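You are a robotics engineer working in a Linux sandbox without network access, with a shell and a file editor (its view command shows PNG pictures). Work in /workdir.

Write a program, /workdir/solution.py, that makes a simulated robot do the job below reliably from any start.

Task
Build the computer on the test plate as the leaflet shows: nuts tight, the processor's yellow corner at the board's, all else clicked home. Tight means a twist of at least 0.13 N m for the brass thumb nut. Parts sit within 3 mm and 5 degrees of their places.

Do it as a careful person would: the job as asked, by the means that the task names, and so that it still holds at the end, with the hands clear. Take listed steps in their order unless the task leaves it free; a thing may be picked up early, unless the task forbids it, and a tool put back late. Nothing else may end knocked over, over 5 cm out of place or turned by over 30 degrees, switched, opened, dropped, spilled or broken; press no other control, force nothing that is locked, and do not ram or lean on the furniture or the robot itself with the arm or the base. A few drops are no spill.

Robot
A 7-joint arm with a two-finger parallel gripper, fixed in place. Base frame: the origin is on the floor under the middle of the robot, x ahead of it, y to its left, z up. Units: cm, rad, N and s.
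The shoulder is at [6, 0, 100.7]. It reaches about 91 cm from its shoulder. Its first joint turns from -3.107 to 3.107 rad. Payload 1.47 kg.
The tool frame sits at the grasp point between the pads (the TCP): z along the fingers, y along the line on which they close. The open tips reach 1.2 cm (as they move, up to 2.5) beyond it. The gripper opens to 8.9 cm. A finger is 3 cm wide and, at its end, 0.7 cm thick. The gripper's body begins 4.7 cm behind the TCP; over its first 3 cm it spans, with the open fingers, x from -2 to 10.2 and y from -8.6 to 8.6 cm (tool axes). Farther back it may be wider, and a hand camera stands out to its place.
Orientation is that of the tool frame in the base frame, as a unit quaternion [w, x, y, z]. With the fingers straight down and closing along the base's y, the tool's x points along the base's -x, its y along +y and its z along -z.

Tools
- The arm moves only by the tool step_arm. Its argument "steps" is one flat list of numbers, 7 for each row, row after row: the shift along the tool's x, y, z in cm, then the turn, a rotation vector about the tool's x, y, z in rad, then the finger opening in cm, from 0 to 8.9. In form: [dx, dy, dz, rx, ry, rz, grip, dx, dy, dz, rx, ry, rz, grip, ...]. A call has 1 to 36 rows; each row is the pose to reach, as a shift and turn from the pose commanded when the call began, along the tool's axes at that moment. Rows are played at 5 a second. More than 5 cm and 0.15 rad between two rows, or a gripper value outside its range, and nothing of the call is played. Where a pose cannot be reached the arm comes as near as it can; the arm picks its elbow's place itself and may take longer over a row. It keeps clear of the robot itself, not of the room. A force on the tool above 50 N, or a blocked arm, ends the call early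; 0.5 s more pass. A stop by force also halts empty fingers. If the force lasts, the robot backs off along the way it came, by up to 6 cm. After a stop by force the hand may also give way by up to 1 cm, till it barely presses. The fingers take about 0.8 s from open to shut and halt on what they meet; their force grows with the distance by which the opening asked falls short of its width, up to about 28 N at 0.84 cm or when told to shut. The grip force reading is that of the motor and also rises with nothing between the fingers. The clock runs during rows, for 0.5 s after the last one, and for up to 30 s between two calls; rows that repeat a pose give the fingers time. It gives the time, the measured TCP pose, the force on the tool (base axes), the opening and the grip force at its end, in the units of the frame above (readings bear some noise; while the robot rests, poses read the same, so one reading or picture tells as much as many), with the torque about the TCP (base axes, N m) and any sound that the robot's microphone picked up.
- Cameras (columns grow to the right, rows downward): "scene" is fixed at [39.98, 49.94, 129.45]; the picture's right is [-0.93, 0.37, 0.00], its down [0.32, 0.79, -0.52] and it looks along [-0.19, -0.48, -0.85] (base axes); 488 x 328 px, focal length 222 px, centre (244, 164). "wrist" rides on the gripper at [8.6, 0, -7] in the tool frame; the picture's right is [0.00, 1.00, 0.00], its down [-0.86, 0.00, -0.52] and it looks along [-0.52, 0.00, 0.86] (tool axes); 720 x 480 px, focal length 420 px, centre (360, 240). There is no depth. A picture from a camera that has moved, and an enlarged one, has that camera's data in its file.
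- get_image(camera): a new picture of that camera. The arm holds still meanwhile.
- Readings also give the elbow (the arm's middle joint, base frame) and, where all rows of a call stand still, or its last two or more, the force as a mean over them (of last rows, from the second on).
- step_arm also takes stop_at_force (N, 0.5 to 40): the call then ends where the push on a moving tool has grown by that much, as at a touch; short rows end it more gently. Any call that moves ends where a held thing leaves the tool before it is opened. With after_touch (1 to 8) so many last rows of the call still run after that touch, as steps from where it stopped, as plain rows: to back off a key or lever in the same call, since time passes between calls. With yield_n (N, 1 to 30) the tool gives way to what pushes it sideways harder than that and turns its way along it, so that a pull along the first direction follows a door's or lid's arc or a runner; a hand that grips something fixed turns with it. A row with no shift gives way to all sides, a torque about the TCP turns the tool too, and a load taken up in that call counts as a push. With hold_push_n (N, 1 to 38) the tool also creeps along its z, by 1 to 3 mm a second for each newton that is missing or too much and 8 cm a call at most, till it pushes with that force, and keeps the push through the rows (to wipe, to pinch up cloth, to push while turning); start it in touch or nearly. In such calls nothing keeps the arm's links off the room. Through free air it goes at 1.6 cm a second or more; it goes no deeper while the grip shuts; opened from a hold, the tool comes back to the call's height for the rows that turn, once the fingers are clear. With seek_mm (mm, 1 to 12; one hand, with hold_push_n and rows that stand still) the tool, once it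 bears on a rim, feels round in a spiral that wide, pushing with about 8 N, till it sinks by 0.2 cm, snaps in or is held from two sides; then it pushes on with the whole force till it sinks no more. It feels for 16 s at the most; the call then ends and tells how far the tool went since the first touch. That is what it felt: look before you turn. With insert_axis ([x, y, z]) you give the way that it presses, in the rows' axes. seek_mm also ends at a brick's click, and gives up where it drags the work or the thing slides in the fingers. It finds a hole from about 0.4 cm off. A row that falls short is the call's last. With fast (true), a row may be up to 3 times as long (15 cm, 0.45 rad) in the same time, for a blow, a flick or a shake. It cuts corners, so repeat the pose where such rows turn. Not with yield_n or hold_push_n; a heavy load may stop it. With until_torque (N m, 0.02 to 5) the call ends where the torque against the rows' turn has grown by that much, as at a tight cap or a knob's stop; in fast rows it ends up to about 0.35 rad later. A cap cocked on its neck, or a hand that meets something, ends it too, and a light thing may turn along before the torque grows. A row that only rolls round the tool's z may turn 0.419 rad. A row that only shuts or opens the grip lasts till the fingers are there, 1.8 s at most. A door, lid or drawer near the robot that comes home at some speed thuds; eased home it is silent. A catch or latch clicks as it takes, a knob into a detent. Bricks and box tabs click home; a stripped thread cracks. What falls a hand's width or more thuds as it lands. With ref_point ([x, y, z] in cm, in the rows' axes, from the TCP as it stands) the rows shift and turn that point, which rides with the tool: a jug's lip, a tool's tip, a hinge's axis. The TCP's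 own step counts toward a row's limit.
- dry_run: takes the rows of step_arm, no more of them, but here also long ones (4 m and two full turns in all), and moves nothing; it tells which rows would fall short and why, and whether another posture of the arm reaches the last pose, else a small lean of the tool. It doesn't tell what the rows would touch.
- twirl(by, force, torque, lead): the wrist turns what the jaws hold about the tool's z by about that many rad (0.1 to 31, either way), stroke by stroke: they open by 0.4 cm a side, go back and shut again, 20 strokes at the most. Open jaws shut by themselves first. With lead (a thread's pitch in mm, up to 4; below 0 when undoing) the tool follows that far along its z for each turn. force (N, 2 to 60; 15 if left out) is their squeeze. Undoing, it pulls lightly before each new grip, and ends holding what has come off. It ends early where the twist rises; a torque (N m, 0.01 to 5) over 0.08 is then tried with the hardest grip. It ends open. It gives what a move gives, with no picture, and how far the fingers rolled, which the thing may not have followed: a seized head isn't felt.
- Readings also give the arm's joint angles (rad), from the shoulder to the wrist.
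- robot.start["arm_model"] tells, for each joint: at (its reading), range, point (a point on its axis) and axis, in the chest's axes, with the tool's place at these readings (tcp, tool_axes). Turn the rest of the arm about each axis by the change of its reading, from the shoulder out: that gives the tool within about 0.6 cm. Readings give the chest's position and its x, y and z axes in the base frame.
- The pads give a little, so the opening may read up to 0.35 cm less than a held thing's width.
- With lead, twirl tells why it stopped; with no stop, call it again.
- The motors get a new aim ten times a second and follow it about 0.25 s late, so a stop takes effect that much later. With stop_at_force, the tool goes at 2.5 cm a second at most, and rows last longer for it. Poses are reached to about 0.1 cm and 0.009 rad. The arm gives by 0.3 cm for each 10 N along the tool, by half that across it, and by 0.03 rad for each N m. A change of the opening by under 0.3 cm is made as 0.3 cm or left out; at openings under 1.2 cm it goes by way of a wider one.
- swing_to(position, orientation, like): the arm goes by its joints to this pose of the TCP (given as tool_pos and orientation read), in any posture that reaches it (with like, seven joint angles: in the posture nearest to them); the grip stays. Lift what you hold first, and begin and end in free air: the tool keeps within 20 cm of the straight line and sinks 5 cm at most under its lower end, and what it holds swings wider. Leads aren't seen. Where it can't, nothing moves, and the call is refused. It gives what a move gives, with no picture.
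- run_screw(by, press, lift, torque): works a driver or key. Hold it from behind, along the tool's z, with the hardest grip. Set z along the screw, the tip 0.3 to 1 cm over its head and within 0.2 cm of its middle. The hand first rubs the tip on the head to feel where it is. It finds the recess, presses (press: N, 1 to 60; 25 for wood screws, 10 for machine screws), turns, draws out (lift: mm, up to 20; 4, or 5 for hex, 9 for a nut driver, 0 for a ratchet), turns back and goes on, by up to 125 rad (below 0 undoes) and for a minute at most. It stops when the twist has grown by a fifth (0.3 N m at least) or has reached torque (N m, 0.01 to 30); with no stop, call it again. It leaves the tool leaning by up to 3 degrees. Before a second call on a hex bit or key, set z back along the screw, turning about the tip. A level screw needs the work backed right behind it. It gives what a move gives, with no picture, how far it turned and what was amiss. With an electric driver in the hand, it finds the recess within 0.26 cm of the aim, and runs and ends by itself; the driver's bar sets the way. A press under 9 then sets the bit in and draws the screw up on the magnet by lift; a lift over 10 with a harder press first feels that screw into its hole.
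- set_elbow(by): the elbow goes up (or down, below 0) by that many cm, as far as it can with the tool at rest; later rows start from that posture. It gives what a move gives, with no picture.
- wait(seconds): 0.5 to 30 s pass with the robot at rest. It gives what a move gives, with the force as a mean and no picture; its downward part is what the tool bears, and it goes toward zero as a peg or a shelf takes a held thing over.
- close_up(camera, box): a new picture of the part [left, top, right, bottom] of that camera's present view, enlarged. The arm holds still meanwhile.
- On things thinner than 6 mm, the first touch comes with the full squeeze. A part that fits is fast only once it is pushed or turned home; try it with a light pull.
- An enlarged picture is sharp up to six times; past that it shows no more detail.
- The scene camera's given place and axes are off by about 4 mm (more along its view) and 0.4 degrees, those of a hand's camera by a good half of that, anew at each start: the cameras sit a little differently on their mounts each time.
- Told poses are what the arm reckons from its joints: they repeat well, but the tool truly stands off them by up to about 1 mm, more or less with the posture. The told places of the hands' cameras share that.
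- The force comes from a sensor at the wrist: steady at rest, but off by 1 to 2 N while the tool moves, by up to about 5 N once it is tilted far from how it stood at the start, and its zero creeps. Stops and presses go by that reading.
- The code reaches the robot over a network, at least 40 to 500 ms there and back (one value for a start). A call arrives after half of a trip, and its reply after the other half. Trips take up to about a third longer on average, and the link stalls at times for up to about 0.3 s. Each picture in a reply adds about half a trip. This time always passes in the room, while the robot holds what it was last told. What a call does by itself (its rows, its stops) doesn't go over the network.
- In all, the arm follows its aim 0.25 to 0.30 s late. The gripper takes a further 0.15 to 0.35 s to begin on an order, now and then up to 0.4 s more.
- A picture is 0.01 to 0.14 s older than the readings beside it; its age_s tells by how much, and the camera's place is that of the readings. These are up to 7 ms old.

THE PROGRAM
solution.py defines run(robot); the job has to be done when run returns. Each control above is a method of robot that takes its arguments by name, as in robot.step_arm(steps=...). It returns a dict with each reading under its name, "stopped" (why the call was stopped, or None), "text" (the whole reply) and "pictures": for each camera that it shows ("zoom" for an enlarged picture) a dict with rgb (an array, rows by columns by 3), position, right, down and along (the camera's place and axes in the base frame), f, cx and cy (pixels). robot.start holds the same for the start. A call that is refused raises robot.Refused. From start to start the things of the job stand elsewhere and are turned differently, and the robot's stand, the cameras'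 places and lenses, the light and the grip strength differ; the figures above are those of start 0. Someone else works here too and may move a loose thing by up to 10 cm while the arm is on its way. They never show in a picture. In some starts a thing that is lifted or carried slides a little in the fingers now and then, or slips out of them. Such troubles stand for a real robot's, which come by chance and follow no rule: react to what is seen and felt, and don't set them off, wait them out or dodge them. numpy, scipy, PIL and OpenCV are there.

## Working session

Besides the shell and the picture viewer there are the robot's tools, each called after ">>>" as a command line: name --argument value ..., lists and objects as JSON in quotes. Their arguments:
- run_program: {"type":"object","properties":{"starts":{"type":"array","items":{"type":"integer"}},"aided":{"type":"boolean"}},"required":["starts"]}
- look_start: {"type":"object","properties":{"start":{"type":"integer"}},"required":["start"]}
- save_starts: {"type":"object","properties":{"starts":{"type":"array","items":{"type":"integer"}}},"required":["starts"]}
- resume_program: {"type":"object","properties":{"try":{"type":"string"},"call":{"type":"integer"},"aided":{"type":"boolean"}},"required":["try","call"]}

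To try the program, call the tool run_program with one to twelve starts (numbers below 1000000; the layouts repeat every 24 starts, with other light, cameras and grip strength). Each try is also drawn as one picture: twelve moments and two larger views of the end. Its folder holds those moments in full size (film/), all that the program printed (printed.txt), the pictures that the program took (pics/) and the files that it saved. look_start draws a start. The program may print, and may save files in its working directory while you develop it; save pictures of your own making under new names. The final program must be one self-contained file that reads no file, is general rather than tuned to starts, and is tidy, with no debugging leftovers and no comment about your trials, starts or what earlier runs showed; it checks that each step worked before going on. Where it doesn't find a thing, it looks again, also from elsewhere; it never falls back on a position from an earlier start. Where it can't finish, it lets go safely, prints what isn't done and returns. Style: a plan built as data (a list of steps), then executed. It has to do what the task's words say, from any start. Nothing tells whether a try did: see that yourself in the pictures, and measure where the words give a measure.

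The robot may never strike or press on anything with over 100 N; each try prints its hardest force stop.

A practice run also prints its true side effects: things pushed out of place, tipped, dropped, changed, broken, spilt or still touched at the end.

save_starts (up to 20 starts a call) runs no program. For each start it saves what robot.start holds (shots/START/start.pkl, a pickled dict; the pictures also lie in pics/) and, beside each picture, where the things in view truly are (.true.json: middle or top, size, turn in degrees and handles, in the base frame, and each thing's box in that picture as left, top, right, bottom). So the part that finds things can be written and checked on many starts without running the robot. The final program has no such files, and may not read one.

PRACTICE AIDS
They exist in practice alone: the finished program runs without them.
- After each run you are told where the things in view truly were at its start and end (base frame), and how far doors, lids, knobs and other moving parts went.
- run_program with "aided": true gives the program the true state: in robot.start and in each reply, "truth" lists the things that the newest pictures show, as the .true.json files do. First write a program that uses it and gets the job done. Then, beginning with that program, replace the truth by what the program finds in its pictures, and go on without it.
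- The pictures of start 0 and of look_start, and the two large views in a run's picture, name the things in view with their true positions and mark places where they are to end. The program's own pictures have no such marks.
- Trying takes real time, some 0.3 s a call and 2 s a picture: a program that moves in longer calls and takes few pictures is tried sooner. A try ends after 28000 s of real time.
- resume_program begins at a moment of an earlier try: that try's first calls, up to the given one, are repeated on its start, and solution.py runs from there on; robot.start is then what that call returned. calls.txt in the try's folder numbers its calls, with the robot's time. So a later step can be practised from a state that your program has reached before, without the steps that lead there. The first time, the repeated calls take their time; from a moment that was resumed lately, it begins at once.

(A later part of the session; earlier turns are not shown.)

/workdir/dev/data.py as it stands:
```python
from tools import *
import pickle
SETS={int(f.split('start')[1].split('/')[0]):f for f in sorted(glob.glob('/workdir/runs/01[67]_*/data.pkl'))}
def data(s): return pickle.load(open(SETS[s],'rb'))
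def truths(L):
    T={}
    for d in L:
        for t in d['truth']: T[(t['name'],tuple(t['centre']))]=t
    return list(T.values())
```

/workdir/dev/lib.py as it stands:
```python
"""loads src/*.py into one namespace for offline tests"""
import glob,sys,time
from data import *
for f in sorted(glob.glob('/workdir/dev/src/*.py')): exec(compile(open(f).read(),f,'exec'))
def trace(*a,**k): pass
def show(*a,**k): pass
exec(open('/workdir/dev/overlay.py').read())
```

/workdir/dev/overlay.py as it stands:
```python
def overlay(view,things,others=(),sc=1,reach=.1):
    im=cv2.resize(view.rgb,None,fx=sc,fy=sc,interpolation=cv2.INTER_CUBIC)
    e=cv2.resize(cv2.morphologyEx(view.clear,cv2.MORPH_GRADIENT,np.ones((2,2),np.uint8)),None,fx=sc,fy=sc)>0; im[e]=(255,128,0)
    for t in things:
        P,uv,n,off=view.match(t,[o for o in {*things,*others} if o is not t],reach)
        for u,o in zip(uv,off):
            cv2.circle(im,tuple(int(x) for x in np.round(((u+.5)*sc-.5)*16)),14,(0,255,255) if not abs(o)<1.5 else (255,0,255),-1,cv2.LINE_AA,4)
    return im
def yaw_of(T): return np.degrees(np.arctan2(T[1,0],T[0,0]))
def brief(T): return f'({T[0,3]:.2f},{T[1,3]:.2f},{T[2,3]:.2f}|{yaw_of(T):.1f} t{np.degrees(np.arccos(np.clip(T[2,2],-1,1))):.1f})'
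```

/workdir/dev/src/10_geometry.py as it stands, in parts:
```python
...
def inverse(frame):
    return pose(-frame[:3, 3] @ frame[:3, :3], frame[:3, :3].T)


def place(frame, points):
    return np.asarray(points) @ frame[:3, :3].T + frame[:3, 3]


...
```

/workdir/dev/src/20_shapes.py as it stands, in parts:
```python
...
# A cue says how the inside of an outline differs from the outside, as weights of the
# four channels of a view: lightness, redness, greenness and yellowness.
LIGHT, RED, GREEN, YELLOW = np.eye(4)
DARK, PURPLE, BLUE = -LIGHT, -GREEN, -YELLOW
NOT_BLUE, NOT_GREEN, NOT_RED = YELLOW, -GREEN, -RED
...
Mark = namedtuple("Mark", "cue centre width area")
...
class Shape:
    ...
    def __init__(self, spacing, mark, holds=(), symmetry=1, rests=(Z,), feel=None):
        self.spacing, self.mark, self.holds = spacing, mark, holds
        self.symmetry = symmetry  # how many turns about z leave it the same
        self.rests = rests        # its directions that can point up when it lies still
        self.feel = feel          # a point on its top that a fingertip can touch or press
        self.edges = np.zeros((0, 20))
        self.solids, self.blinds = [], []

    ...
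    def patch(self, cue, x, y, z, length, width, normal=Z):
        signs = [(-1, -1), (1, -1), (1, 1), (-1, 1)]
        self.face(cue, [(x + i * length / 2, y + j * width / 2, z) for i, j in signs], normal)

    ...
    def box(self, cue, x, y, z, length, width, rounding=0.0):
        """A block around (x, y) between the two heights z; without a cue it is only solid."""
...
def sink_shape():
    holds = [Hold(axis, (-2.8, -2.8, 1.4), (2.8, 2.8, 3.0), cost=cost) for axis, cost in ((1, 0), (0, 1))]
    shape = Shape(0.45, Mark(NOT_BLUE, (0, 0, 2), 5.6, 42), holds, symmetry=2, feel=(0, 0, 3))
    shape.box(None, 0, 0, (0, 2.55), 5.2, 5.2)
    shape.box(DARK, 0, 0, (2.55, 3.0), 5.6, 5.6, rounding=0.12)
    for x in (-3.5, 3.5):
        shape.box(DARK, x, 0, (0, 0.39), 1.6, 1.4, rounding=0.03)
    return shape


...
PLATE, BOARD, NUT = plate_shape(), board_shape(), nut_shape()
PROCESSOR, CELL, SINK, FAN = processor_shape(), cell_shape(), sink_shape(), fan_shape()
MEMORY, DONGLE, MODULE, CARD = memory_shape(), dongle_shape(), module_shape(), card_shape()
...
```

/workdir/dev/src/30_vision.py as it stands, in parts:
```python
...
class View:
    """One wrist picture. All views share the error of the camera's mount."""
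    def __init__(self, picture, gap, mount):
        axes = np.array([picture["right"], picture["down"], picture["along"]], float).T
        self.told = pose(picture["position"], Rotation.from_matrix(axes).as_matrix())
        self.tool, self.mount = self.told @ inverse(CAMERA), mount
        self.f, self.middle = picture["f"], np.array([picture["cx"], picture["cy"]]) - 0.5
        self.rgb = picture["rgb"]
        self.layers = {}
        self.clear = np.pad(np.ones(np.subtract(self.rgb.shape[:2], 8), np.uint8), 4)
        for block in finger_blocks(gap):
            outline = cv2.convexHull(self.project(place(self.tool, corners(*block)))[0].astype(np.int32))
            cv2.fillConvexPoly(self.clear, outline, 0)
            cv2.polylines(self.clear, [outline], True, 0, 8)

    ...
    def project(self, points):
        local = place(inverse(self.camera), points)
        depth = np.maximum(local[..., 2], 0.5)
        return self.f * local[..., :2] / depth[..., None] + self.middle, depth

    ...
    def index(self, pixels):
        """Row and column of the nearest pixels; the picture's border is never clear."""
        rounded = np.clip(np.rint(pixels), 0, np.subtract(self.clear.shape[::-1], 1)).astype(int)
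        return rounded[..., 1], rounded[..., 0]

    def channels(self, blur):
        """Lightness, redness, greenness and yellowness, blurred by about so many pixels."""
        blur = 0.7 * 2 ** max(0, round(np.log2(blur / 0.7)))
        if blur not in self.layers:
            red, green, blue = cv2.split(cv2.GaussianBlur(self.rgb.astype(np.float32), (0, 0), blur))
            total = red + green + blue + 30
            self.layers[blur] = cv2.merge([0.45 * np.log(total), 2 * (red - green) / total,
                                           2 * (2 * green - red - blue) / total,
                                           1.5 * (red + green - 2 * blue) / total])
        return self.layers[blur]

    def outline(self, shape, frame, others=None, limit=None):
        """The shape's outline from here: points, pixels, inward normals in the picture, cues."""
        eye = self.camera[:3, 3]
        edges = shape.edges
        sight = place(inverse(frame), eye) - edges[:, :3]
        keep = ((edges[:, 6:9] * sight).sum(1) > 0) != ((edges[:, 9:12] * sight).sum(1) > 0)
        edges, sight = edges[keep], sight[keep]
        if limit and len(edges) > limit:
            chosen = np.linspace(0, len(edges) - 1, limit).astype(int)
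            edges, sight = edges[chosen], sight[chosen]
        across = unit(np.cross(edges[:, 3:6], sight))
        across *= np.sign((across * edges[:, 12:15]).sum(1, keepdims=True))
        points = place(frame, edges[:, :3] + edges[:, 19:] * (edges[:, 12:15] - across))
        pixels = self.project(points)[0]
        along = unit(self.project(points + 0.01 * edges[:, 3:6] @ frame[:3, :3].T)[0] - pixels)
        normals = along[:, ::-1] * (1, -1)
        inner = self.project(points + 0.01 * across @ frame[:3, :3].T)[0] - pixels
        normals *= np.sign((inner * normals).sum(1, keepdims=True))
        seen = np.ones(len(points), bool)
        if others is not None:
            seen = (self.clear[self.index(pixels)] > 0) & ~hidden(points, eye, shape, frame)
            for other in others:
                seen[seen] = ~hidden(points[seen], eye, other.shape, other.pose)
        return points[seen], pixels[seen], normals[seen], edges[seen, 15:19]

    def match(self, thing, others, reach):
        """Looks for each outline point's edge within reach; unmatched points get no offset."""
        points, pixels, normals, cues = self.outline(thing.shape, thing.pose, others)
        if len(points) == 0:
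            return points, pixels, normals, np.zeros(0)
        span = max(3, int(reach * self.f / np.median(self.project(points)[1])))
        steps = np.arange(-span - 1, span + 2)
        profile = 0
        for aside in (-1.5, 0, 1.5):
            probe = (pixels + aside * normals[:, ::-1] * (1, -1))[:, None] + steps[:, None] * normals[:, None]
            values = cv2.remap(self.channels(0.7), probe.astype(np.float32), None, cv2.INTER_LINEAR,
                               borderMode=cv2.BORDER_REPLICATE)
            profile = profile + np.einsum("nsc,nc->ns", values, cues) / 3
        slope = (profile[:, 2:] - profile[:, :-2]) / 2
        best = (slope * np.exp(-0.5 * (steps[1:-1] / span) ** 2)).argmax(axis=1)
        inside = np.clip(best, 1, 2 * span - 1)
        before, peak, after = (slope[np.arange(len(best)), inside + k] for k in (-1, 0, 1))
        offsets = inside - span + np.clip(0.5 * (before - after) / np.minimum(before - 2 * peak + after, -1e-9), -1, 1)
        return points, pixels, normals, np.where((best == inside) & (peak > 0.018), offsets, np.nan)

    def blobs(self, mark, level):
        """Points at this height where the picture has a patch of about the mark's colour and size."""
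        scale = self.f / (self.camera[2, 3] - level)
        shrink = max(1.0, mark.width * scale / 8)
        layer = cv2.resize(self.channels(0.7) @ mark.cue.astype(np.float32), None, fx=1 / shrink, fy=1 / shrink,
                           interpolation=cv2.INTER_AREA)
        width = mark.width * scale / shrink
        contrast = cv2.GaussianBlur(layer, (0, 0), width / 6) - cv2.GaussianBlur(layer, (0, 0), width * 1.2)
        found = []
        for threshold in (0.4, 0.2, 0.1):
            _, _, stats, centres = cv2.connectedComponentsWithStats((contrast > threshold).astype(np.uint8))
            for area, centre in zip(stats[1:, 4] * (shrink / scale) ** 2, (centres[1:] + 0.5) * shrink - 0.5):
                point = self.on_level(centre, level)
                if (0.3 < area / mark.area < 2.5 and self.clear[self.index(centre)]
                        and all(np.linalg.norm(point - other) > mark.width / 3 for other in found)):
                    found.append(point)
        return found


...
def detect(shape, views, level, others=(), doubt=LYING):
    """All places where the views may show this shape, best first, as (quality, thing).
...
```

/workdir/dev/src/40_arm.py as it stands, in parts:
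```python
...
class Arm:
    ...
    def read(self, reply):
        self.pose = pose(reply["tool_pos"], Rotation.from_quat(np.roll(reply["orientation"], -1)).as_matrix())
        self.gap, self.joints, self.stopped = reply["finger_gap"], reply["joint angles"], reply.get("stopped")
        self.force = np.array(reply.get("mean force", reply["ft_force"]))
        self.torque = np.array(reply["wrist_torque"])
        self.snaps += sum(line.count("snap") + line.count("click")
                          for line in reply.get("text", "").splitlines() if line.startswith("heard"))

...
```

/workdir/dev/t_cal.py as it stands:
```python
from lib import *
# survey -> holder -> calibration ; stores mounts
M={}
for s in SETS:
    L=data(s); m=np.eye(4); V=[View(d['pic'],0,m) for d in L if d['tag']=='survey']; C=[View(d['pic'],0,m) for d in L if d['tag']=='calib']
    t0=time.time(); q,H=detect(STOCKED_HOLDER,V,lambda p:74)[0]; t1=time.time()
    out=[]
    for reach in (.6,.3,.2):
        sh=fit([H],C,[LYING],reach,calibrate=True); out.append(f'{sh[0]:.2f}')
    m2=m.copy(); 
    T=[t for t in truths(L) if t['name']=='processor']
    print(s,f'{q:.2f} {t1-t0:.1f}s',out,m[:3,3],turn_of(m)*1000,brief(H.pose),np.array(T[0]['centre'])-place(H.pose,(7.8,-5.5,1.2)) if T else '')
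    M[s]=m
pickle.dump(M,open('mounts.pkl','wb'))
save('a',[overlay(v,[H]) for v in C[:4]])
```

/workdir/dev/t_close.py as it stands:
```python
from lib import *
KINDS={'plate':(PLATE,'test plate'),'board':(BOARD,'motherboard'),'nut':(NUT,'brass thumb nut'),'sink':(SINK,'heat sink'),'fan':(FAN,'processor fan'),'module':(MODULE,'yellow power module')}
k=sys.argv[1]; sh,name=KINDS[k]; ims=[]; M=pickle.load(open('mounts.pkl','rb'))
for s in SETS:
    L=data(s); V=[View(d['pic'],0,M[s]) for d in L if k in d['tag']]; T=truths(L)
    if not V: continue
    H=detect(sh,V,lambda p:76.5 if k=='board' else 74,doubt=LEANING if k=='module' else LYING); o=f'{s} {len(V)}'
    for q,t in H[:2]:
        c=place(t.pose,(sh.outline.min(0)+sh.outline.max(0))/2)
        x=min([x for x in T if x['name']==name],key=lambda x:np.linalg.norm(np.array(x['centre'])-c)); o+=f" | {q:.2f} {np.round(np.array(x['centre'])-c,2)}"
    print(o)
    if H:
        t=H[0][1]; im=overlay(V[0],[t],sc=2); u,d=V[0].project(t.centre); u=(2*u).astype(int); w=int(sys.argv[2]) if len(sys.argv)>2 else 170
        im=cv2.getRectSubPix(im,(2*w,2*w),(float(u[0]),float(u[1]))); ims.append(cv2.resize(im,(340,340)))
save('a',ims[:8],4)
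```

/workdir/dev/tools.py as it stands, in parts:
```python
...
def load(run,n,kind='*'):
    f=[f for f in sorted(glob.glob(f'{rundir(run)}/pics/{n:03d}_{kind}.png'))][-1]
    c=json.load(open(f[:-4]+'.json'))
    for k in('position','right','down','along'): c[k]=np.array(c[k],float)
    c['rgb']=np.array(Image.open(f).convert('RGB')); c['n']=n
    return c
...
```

View /workdir/view/a.png

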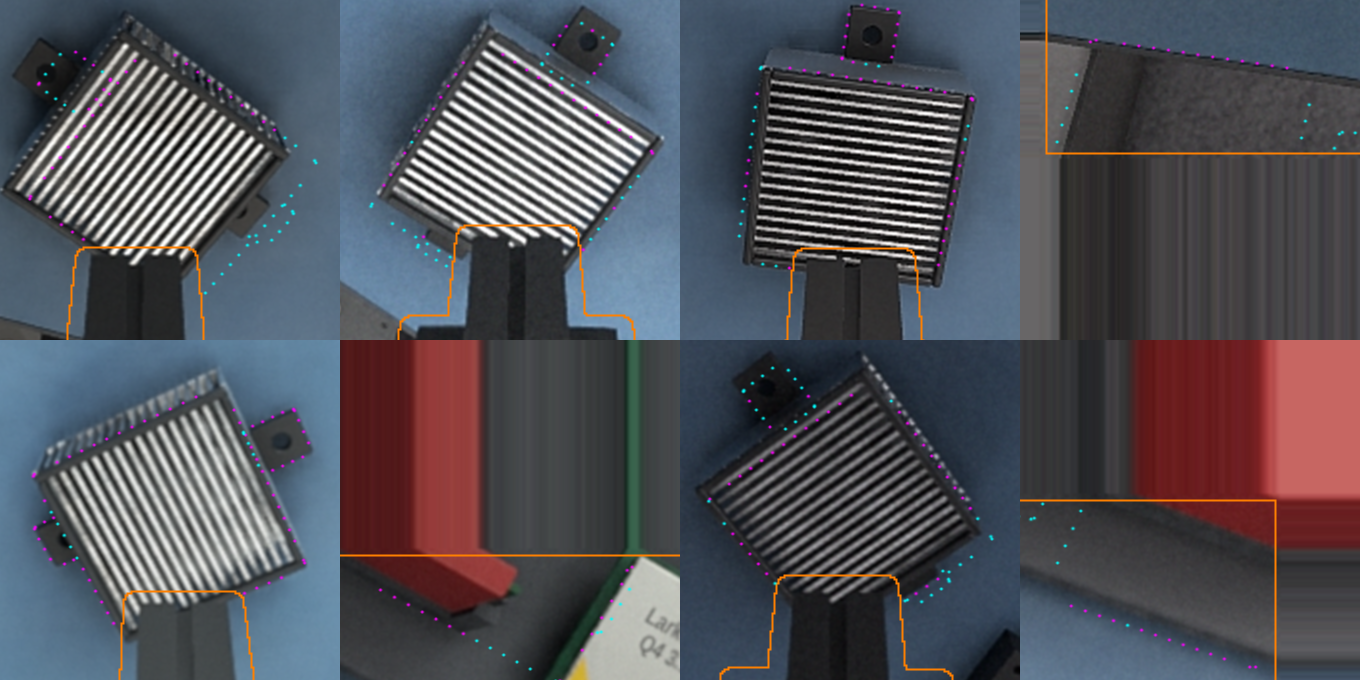

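```bash
cd /workdir/dev; python3 - <<'EOF'
p='src/20_shapes.py'; s=open(p).read()
s=s.replace("""# four channels of a view: lightness, redness, greenness and yellowness.
LIGHT, RED, GREEN, YELLOW = np.eye(4)""","""# channels of a view: lightness, redness, greenness, yellowness and lack of colour.
LIGHT, RED, GREEN, YELLOW, GREY = np.eye(5)""")
s=s.replace("np.zeros((0, 20))","np.zeros((0, 21))")
s=s.replace("Mark(NOT_BLUE, (0, 0, 2), 5.6, 42)","Mark(NOT_BLUE, (0, 0, 2.6), 5.6, 38)")
s=s.replace("""    shape.box(DARK, 0, 0, (2.55, 3.0), 5.6, 5.6, rounding=0.12)
""","""    shape.box(GREY, 0, 0, (2.55, 3.0), 5.6, 5.6, rounding=0.05)
    shape.patch(LIGHT, 0, 0, 3.0, 5.1, 5.1)
""")
s=s.replace("shape.box(DARK, x, 0, (0, 0.39), 1.6, 1.4, rounding=0.03)","shape.box(GREY, x, 0, (0, 0.39), 1.6, 1.4, rounding=0.03)")
open(p,'w').write(s)
p='src/30_vision.py'; s=open(p).read()
s=s.replace("""            self.layers[blur] = cv2.merge([0.45 * np.log(total), 2 * (red - green) / total,
                                           2 * (2 * green - red - blue) / total,
                                           1.5 * (red + green - 2 * blue) / total])
""","""            hues = [2 * (red - green) / total, 2 * (2 * green - red - blue) / total,
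                    1.5 * (red + green - 2 * blue) / total]
            self.layers[blur] = cv2.merge([0.45 * np.log(total), *hues, -np.hypot(hues[1], hues[2])])
""").replace('"""Lightness, redness, greenness and yellowness, blurred by about so many pixels."""','"""The channels that cues refer to, blurred by about so many pixels."""')
s=s.replace("edges[:, 19:]","edges[:, 20:]").replace("edges[seen, 15:19]","edges[seen, 15:20]")
open(p,'w').write(s)
EOF
python3 t_close.py sink
```

```text
58 1 | 0.56 [-0.11  0.01 -0.  ] | 0.19 [ -7.64 -14.42   0.  ]
59 1 | 0.62 [-0.02 -0.12  0.  ] | 0.24 [-16.29   7.71   0.  ]
48 1 | 0.62 [-0.07 -0.03  0.  ] | 0.26 [ -9.58 -13.36  -0.  ]
49 1 | 0.29 [-10.17 -13.13  -0.  ] | 0.25 [-13.29   1.19  -0.  ]
50 1 | 0.53 [-0.12 -0.01  0.  ] | 0.24 [-3.01 18.78 -0.  ]
52 1 | 0.70 [-0.04  0.03  0.  ] | 0.22 [-13.02   8.84   0.  ]
54 1 | 0.55 [ 0.04  0.03 -0.  ] | 0.29 [-13.52  -6.33  -0.  ]
55 1 | 0.58 [-0.07  0.03  0.  ] | 0.30 [-8.64 -7.76 -0.  ]
56 1 | 0.25 [ -1.74 -13.93   0.  ] | 0.14 [-12.48  -8.83  -0.  ]
61 1 | 0.62 [-0.11  0.06  0.  ] | 0.35 [ -6.31 -10.87  -0.  ]
64 1 | 0.55 [-0.06 -0.01  0.  ] | 0.26 [-8.65 -9.22  0.  ]
65 1 | 0.52 [-0.13  0.03  0.  ] | 0.19 [-14.4   10.08   0.  ]
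69 1 | 0.23 [-12.99  -3.67   0.  ]
71 1 | 0.23 [-13.51   2.12  -0.  ]
```

View /workdir/view/a.png

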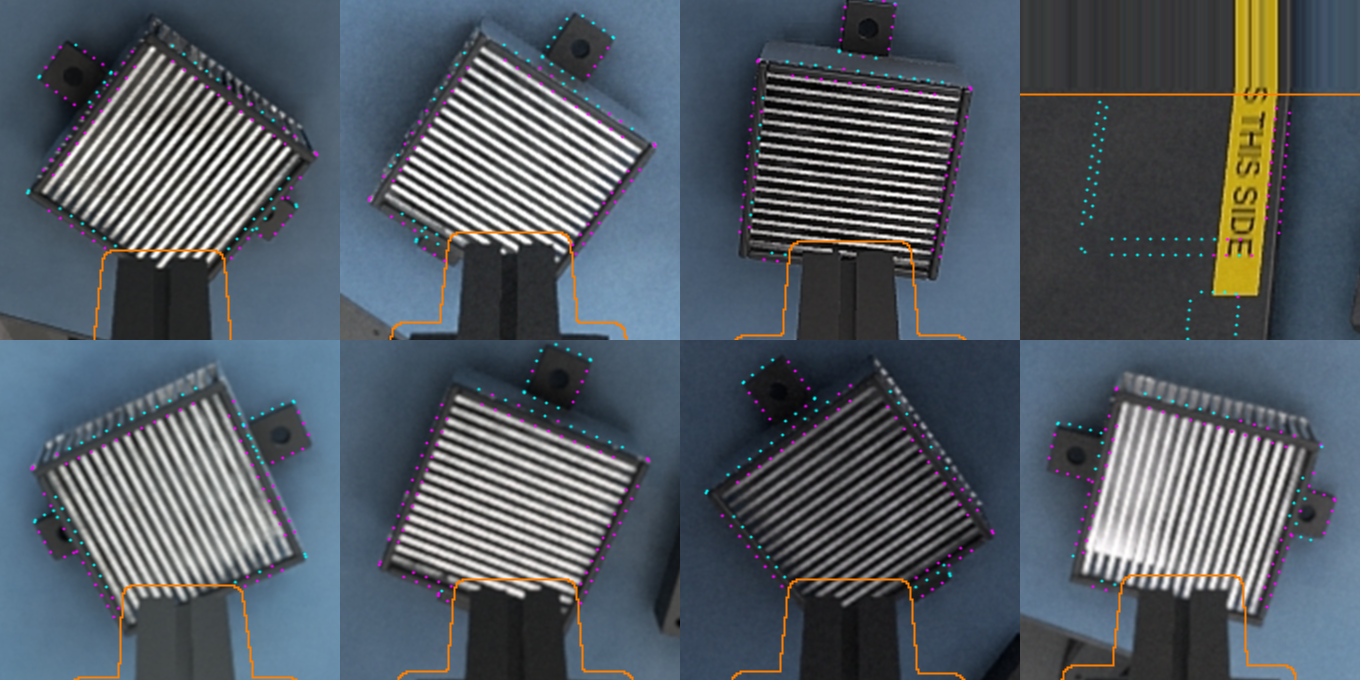

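```bash
cd /workdir/dev; python3 - <<'EOF'
p='src/30_vision.py'; s=open(p).read()
a=s.index('    def match(self'); b=s.index('    def blobs(self')
s=s[:a]+'''    def match(self, thing, others, reach):
        """Looks for each outline point's edge within reach: first by its cue, then finely by colour."""
        points, pixels, normals, cues = self.outline(thing.shape, thing.pose, others)
        if len(points) == 0:
            return points, pixels, normals, np.zeros(0)
        span = max(3, int(reach * self.f / np.median(self.project(points)[1])))
        steps = np.arange(-span - 4, span + 5)
        probes = [((pixels + aside * normals[:, ::-1] * (1, -1))[:, None] + steps[:, None] * normals[:, None])
                  .astype(np.float32) for aside in (-1.5, 0, 1.5)]
        cue_slopes, colour_slopes = (
            np.gradient(np.mean([cv2.remap(layer, probe, None, cv2.INTER_LINEAR, borderMode=cv2.BORDER_REPLICATE)
                                 for probe in probes], axis=0), axis=1) for layer in (self.channels(0.7), self.smooth))
        slopes = np.einsum("nsc,nc->ns", cue_slopes, cues)
        best = 4 + (slopes * np.exp(-0.5 * (steps / span) ** 2))[:, 4:-4].argmax(axis=1)
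        each = np.arange(len(best))
        found = (slopes[each, best] > 0.018) & (abs(steps[best]) < span)
        around = colour_slopes[each[:, None], best[:, None] + np.arange(-3, 4)]
        slopes = np.einsum("nsc,nc->ns", around, around[:, 2:5].sum(axis=1))
        top = 1 + slopes[:, 1:-1].argmax(axis=1)
        before, peak, after = (slopes[each, top + k] for k in (-1, 0, 1))
        share = np.clip(0.5 * (before - after) / np.minimum(before - 2 * peak + after, -1e-9), -0.5, 0.5)
        return points, pixels, normals, np.where(found, steps[best] + top - 3 + share, np.nan)

'''+s[b:]
s=s.replace("""        self.layers = {}
""","""        self.smooth, self.layers = cv2.GaussianBlur(self.rgb.astype(np.float32), (0, 0), 0.7), {}
""")
s=s.replace("""        layer = cv2.resize(self.channels(0.7) @ mark.cue.astype(np.float32), None, fx=1 / shrink, fy=1 / shrink,
                           interpolation=cv2.INTER_AREA)
""","""        layer = self.channels(0.7) @ mark.cue.astype(np.float32)
        layer = cv2.resize(np.where(self.clear, layer, np.percentile(layer, 25)), None, fx=1 / shrink, fy=1 / shrink,
                           interpolation=cv2.INTER_AREA)
""")
open(p,'w').write(s)
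EOF
python3 t_cal.py | cut -c1-110; python3 t_close.py sink | cut -c1-40 | paste - - -; cp ../view/a.png ../view/b.png;  python3 t_close.py module | cut -c1-70 | paste - -
```

```text
58 0.60 5.8s ['0.85', '0.84', '0.84'] [ 0.104 -0.255  0.092] [ 3.723 -0.994 -1.188] (59.89,3.44,74.80|-95.1 t0
59 0.66 2.8s ['0.82', '0.82', '0.82'] [0.087 0.174 0.055] [-0.828 -0.955 -1.197] (51.58,10.98,74.79|-90.2 t0.1
48 0.65 6.7s ['0.81', '0.82', '0.82'] [ 0.014 -0.137  0.05 ] [1.502 2.037 2.227] (66.85,2.86,74.80|-93.6 t0.1)
49 0.67 5.0s ['0.86', '0.85', '0.85'] [-0.199  0.178  0.19 ] [ 5.294  0.239 -5.333] (71.89,4.00,74.81|-89.5 t0
50 0.52 4.7s ['0.79', '0.79', '0.79'] [-0.255 -0.16  -0.106] [-2.409 -4.964 -1.901] (63.79,6.15,74.79|-97.5 t0
52 0.64 5.0s ['0.82', '0.82', '0.82'] [-0.12   0.008  0.091] [-1.43   4.023 -1.254] (62.57,10.45,74.80|-94.9 t
54 0.70 4.9s ['0.82', '0.82', '0.82'] [-0.009 -0.1    0.017] [ 0.797  1.831 -3.911] (52.25,-23.07,74.79|-135.3
55 0.60 5.3s ['0.83', '0.82', '0.82'] [ 0.261 -0.003 -0.058] [-2.772  0.452 -0.677] (68.53,4.12,74.79|-85.5 t0
56 0.47 6.1s ['0.82', '0.81', '0.81'] [-0.057  0.128 -0.759] [-4.746 -1.201 -0.382] (66.10,1.37,74.79|-94.6 t0
61 0.73 3.8s ['0.82', '0.82', '0.82'] [ 0.14  -0.034  0.177] [-0.464  3.264 -0.477] (55.16,18.74,74.79|-86.5 t
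64 0.60 5.0s ['0.87', '0.86', '0.86'] [ 0.054  0.052 -0.465] [ 0.803 -0.996  2.163] (63.93,-4.82,74.79|-91.1 t
65 0.63 3.0s ['0.79', '0.79', '0.79'] [ 0.235 -0.07   0.122] [-0.031  2.867 -0.182] (53.21,3.99,74.78|-101.9 t
69 0.63 5.8s ['0.85', '0.84', '0.84'] [ 0.16  -0.193 -0.195] [-1.697  1.063 -3.58 ] (67.76,8.96,74.79|-91.3 t0
71 0.74 3.7s ['0.84', '0.84', '0.84'] [ 0.121 -0.063 -0.174] [-1.25  -0.099 -3.541] (55.57,14.95,74.77|-88.8 t
58 1 | 0.53 [-0.08  0.03  0.  ] | 0.29 [	59 1 | 0.63 [ 0.01 -0.07 -0.  ] | 0.23 [	48 1 | 0.63 [-0.05 -0.01  0.  ] | 0.24 [
49 1 | 0.65 [ 0.12 -0.16  0.  ] | 0.28 [	50 1 | 0.63 [-0.07 -0.02  0.  ] | 0.23 [	52 1 | 0.60 [-0.02  0.04  0.  ] | 0.22 [
54 1 | 0.55 [ 0.04  0.05 -0.  ] | 0.28 [	55 1 | 0.62 [-0.08  0.03  0.  ] | 0.30 [	56 1 | 0.58 [ 0.02 -0.04  0.  ] | 0.23 [
61 1 | 0.66 [-0.09  0.08  0.  ] | 0.35 [	64 1 | 0.63 [-0.02 -0.01 -0.  ] | 0.24 [	65 1 | 0.22 [-14.39  10.15  -0.  ] | 0.2
69 1 | 0.67 [ 0.01 -0.13  0.  ] | 0.24 [	71 1 | 0.66 [-0.09 -0.13 -0.  ] | 0.22 [	
58 1 | 0.76 [-0.05 -0.07  0.07] | 0.41 [-8.66 -9.14 -1.2 ]	59 1 | 0.73 [-0.03 -0.03  0.25] | 0.44 [ 1.34  0.52 -1.19]
48 1 | 0.75 [-0.16 -0.03  0.33] | 0.54 [  0.08 -15.01  -0.87]	49 1 | 0.73 [-0.07 -0.11  0.44] | 0.58 [  2.38 -15.29  -0.91]
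50 1 | 0.71 [-0.14 -0.07  0.37] | 0.58 [ 1.25 -0.18 -0.76]	52 1 | 0.64 [ 0.01 -0.12  0.3 ] | 0.56 [-16.09   9.06  -1.15]
54 1 | 0.65 [0.05 0.01 0.29] | 0.54 [ 1.6   0.01 -1.2 ]	55 1 | 0.77 [-0.02  0.04  0.07] | 0.66 [ 8.29 -4.98 -1.51]
56 1 | 0.66 [ 0.03 -0.02  0.03] | 0.53 [-11.57   4.02  -0.06]	61 1 | 0.65 [-0.21  0.16  0.49] | 0.53 [ 1.11 -0.69 -1.16]
64 1 | 0.70 [-0.02 -0.    0.18] | 0.56 [ 1.11 -0.84 -1.2 ]	65 1 | 0.74 [-0.03  0.14  0.07] | 0.53 [-1.55  0.74 -1.19]
69 1 | 0.78 [-0.13 -0.    0.22] | 0.58 [ 0.94 -0.8  -1.13]	71 1 | 0.69 [-0.11 -0.09  0.38] | 0.59 [ 7.84 17.91  0.61]
```

View /workdir/view/a.png

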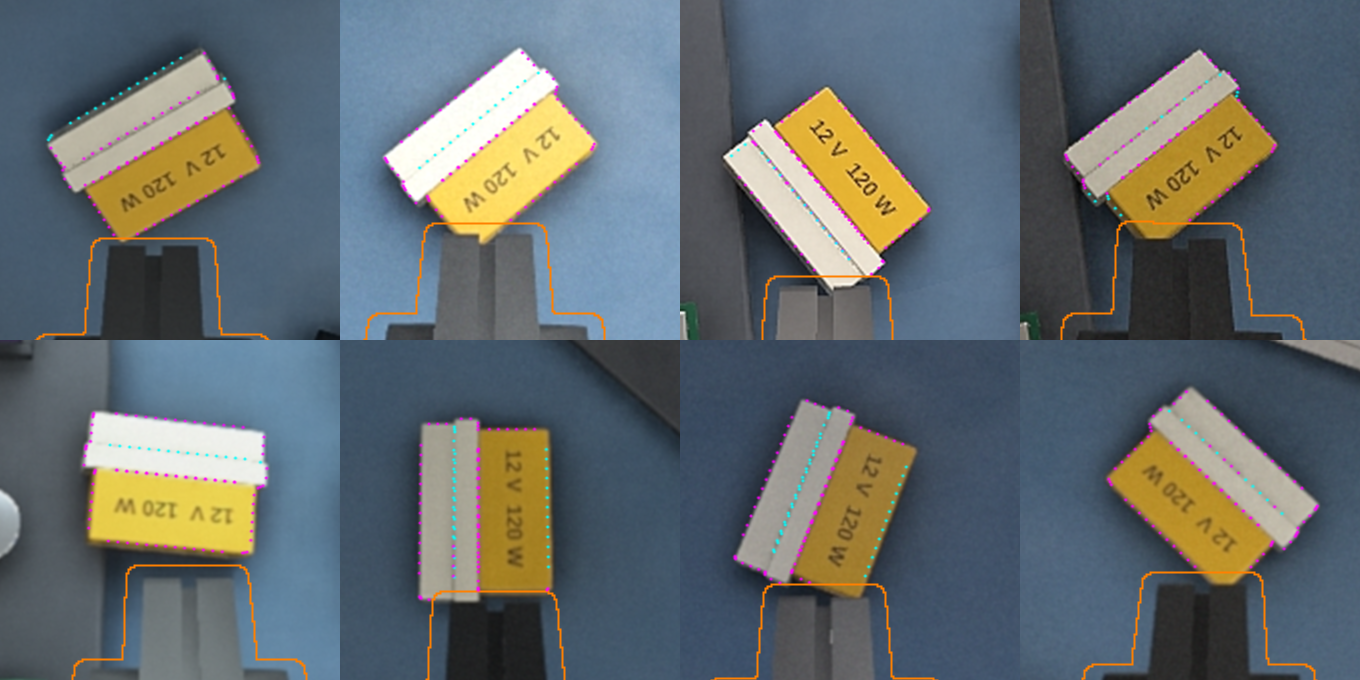

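```bash
cd /workdir/dev; cat > resid.py <<'EOF'
from lib import *
from collections import defaultdict
def residuals(pairs,reach=.2,least=6):
    """pairs: (view, thing, others). prints mean inward offset (cm) for each straight edge"""
    R=defaultdict(list)
    for v,t,o in pairs:
        P,uv,n,off=v.match(t,o,reach)
        if not len(P): continue
        L=place(inverse(t.pose),P); E=t.shape.edges; k=np.linalg.norm(L[:,None]-E[:,:3],axis=2).argmin(1); d=v.project(P)[1]/v.f
        for i,x in zip(k,off*d):
            e=E[i]; a=abs(e[3:6]).argmax(); p=e[:3].round(2)+0.
            key=tuple('*' if j==a else float(p[j]) for j in range(3)) if abs(e[3+a])>.999 else ('round',float(p[2]))
            R[key].append(x)
    for k,x in sorted(R.items(),key=lambda kv:str(kv[0])):
        x=np.array(x); g=x[np.isfinite(x)]
        if len(x)>=least: print(k,len(x),f'found {len(g)/len(x):.2f}',f'inward {np.median(g):+.3f} mad {np.median(abs(g-np.median(g))):.3f}' if len(g) else '')
if __name__=='__main__':
    KINDS={'plate':(PLATE,'test plate'),'board':(BOARD,'motherboard'),'nut':(NUT,'brass thumb nut'),'sink':(SINK,'heat sink'),'fan':(FAN,'processor fan'),'module':(MODULE,'yellow power module')}
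    M=pickle.load(open('mounts.pkl','rb'))
    for k in sys.argv[1:]:
        sh,name=KINDS[k]; pairs=[]; print('==',k)
        for s in SETS:
            L=data(s); V=[View(d['pic'],0,M[s]) for d in L if k in d['tag']]; T=[x for x in truths(L) if x['name']==name]
            if k=='module' and T[0]['centre'][2]>74.65: continue
            for q,t in detect(sh,V,lambda p:76.5 if k=='board' else 74)[:1]:
                c=place(t.pose,(sh.outline.min(0)+sh.outline.max(0))/2)
                if min(np.linalg.norm(np.array(x['centre'])-c) for x in T)<.4: pairs.append((V[0],t,[]))
        residuals(pairs,least=25)
EOF
python3 resid.py module sink fan nut; grep -h -A12 '"yellow power' ../shots/10/pics/*scene.true.json | tr -d ' \n' | cut -c1-300
```

```text
== module
(-0.46, '*', 0.0) 33 found 1.00 inward +0.085 mad 0.012
(-0.59, '*', 1.64) 39 found 1.00 inward +0.058 mad 0.041
(-0.59, '*', 3.6) 47 found 1.00 inward -0.001 mad 0.015
(0.46, '*', 0.0) 96 found 1.00 inward +0.043 mad 0.015
(0.46, '*', 0.95) 42 found 0.64 inward +0.015 mad 0.010
(0.59, '*', 1.64) 130 found 1.00 inward -0.003 mad 0.006
(0.59, '*', 1.66) 130 found 1.00 inward -0.016 mad 0.006
(0.59, '*', 3.6) 78 found 1.00 inward -0.062 mad 0.004
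(0.59, -2.3, '*') 30 found 1.00 inward +0.003 mad 0.010
(0.59, 2.3, '*') 36 found 1.00 inward +0.006 mad 0.007
(0.6, '*', 0.95) 105 found 0.24 inward +0.075 mad 0.012
== sink
('*', -0.7, 0.39) 42 found 1.00 inward -0.017 mad 0.010
('*', -2.55, 3.0) 117 found 0.98 inward +0.010 mad 0.016
('*', -2.8, 2.55) 36 found 0.81 inward -0.042 mad 0.049
('*', -2.8, 3.0) 93 found 1.00 inward +0.005 mad 0.012
('*', 0.7, 0.0) 37 found 0.97 inward +0.002 mad 0.015
('*', 2.55, 3.0) 126 found 0.95 inward +0.004 mad 0.016
('*', 2.8, 2.55) 67 found 0.81 inward +0.012 mad 0.032
('*', 2.8, 3.0) 70 found 1.00 inward -0.001 mad 0.015
(-2.55, '*', 3.0) 76 found 0.99 inward +0.131 mad 0.024
(-2.8, '*', 3.0) 70 found 0.73 inward +0.007 mad 0.023
(-4.3, '*', 0.39) 25 found 1.00 inward -0.021 mad 0.016
(2.55, '*', 3.0) 143 found 1.00 inward -0.013 mad 0.010
(2.7, '*', 0.39) 30 found 0.73 inward +0.060 mad 0.015
(2.8, '*', 2.55) 120 found 0.97 inward +0.032 mad 0.017
(2.8, '*', 3.0) 36 found 0.81 inward +0.004 mad 0.011
(4.3, '*', 0.0) 27 found 1.00 inward +0.007 mad 0.008
== fan
('*', -2.5, 1.5) 116 found 0.83 inward -0.007 mad 0.012
('*', 2.5, 0.0) 26 found 0.77 inward -0.001 mad 0.006
('*', 2.5, 1.5) 101 found 0.52 inward -0.021 mad 0.017
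('round', 1.49) 392 found 1.00 inward +0.001 mad 0.006
(-2.5, '*', 1.5) 31 found 0.81 inward -0.021 mad 0.016
(2.5, '*', 0.0) 80 found 1.00 inward +0.005 mad 0.004
(2.5, '*', 1.5) 60 found 0.63 inward +0.006 mad 0.016
== nut
('round', 0.0) 105 found 1.00 inward -0.004 mad 0.006
('round', 1.18) 105 found 0.83 inward -0.020 mad 0.047
('round', 2.08) 679 found 1.00 inward -0.014 mad 0.007
{"time_s":0.0,"things":[{"name":"testplate","centre":[51.3,30.0,75.5],"size":[23.0,21.0,3.0],"yaw":-89.0,"tilt":0,"foot_top_z":[74.0,77.0],"box":[62,148,135,188]},{"name":"motherboard","centre":[56.0,57.6,78.1],"size":[21.0,19.0,3.2],"yaw":-94.0,"tilt":0,"foot_top_z":[76.5,79.7],"box":[49,130,106,15
```

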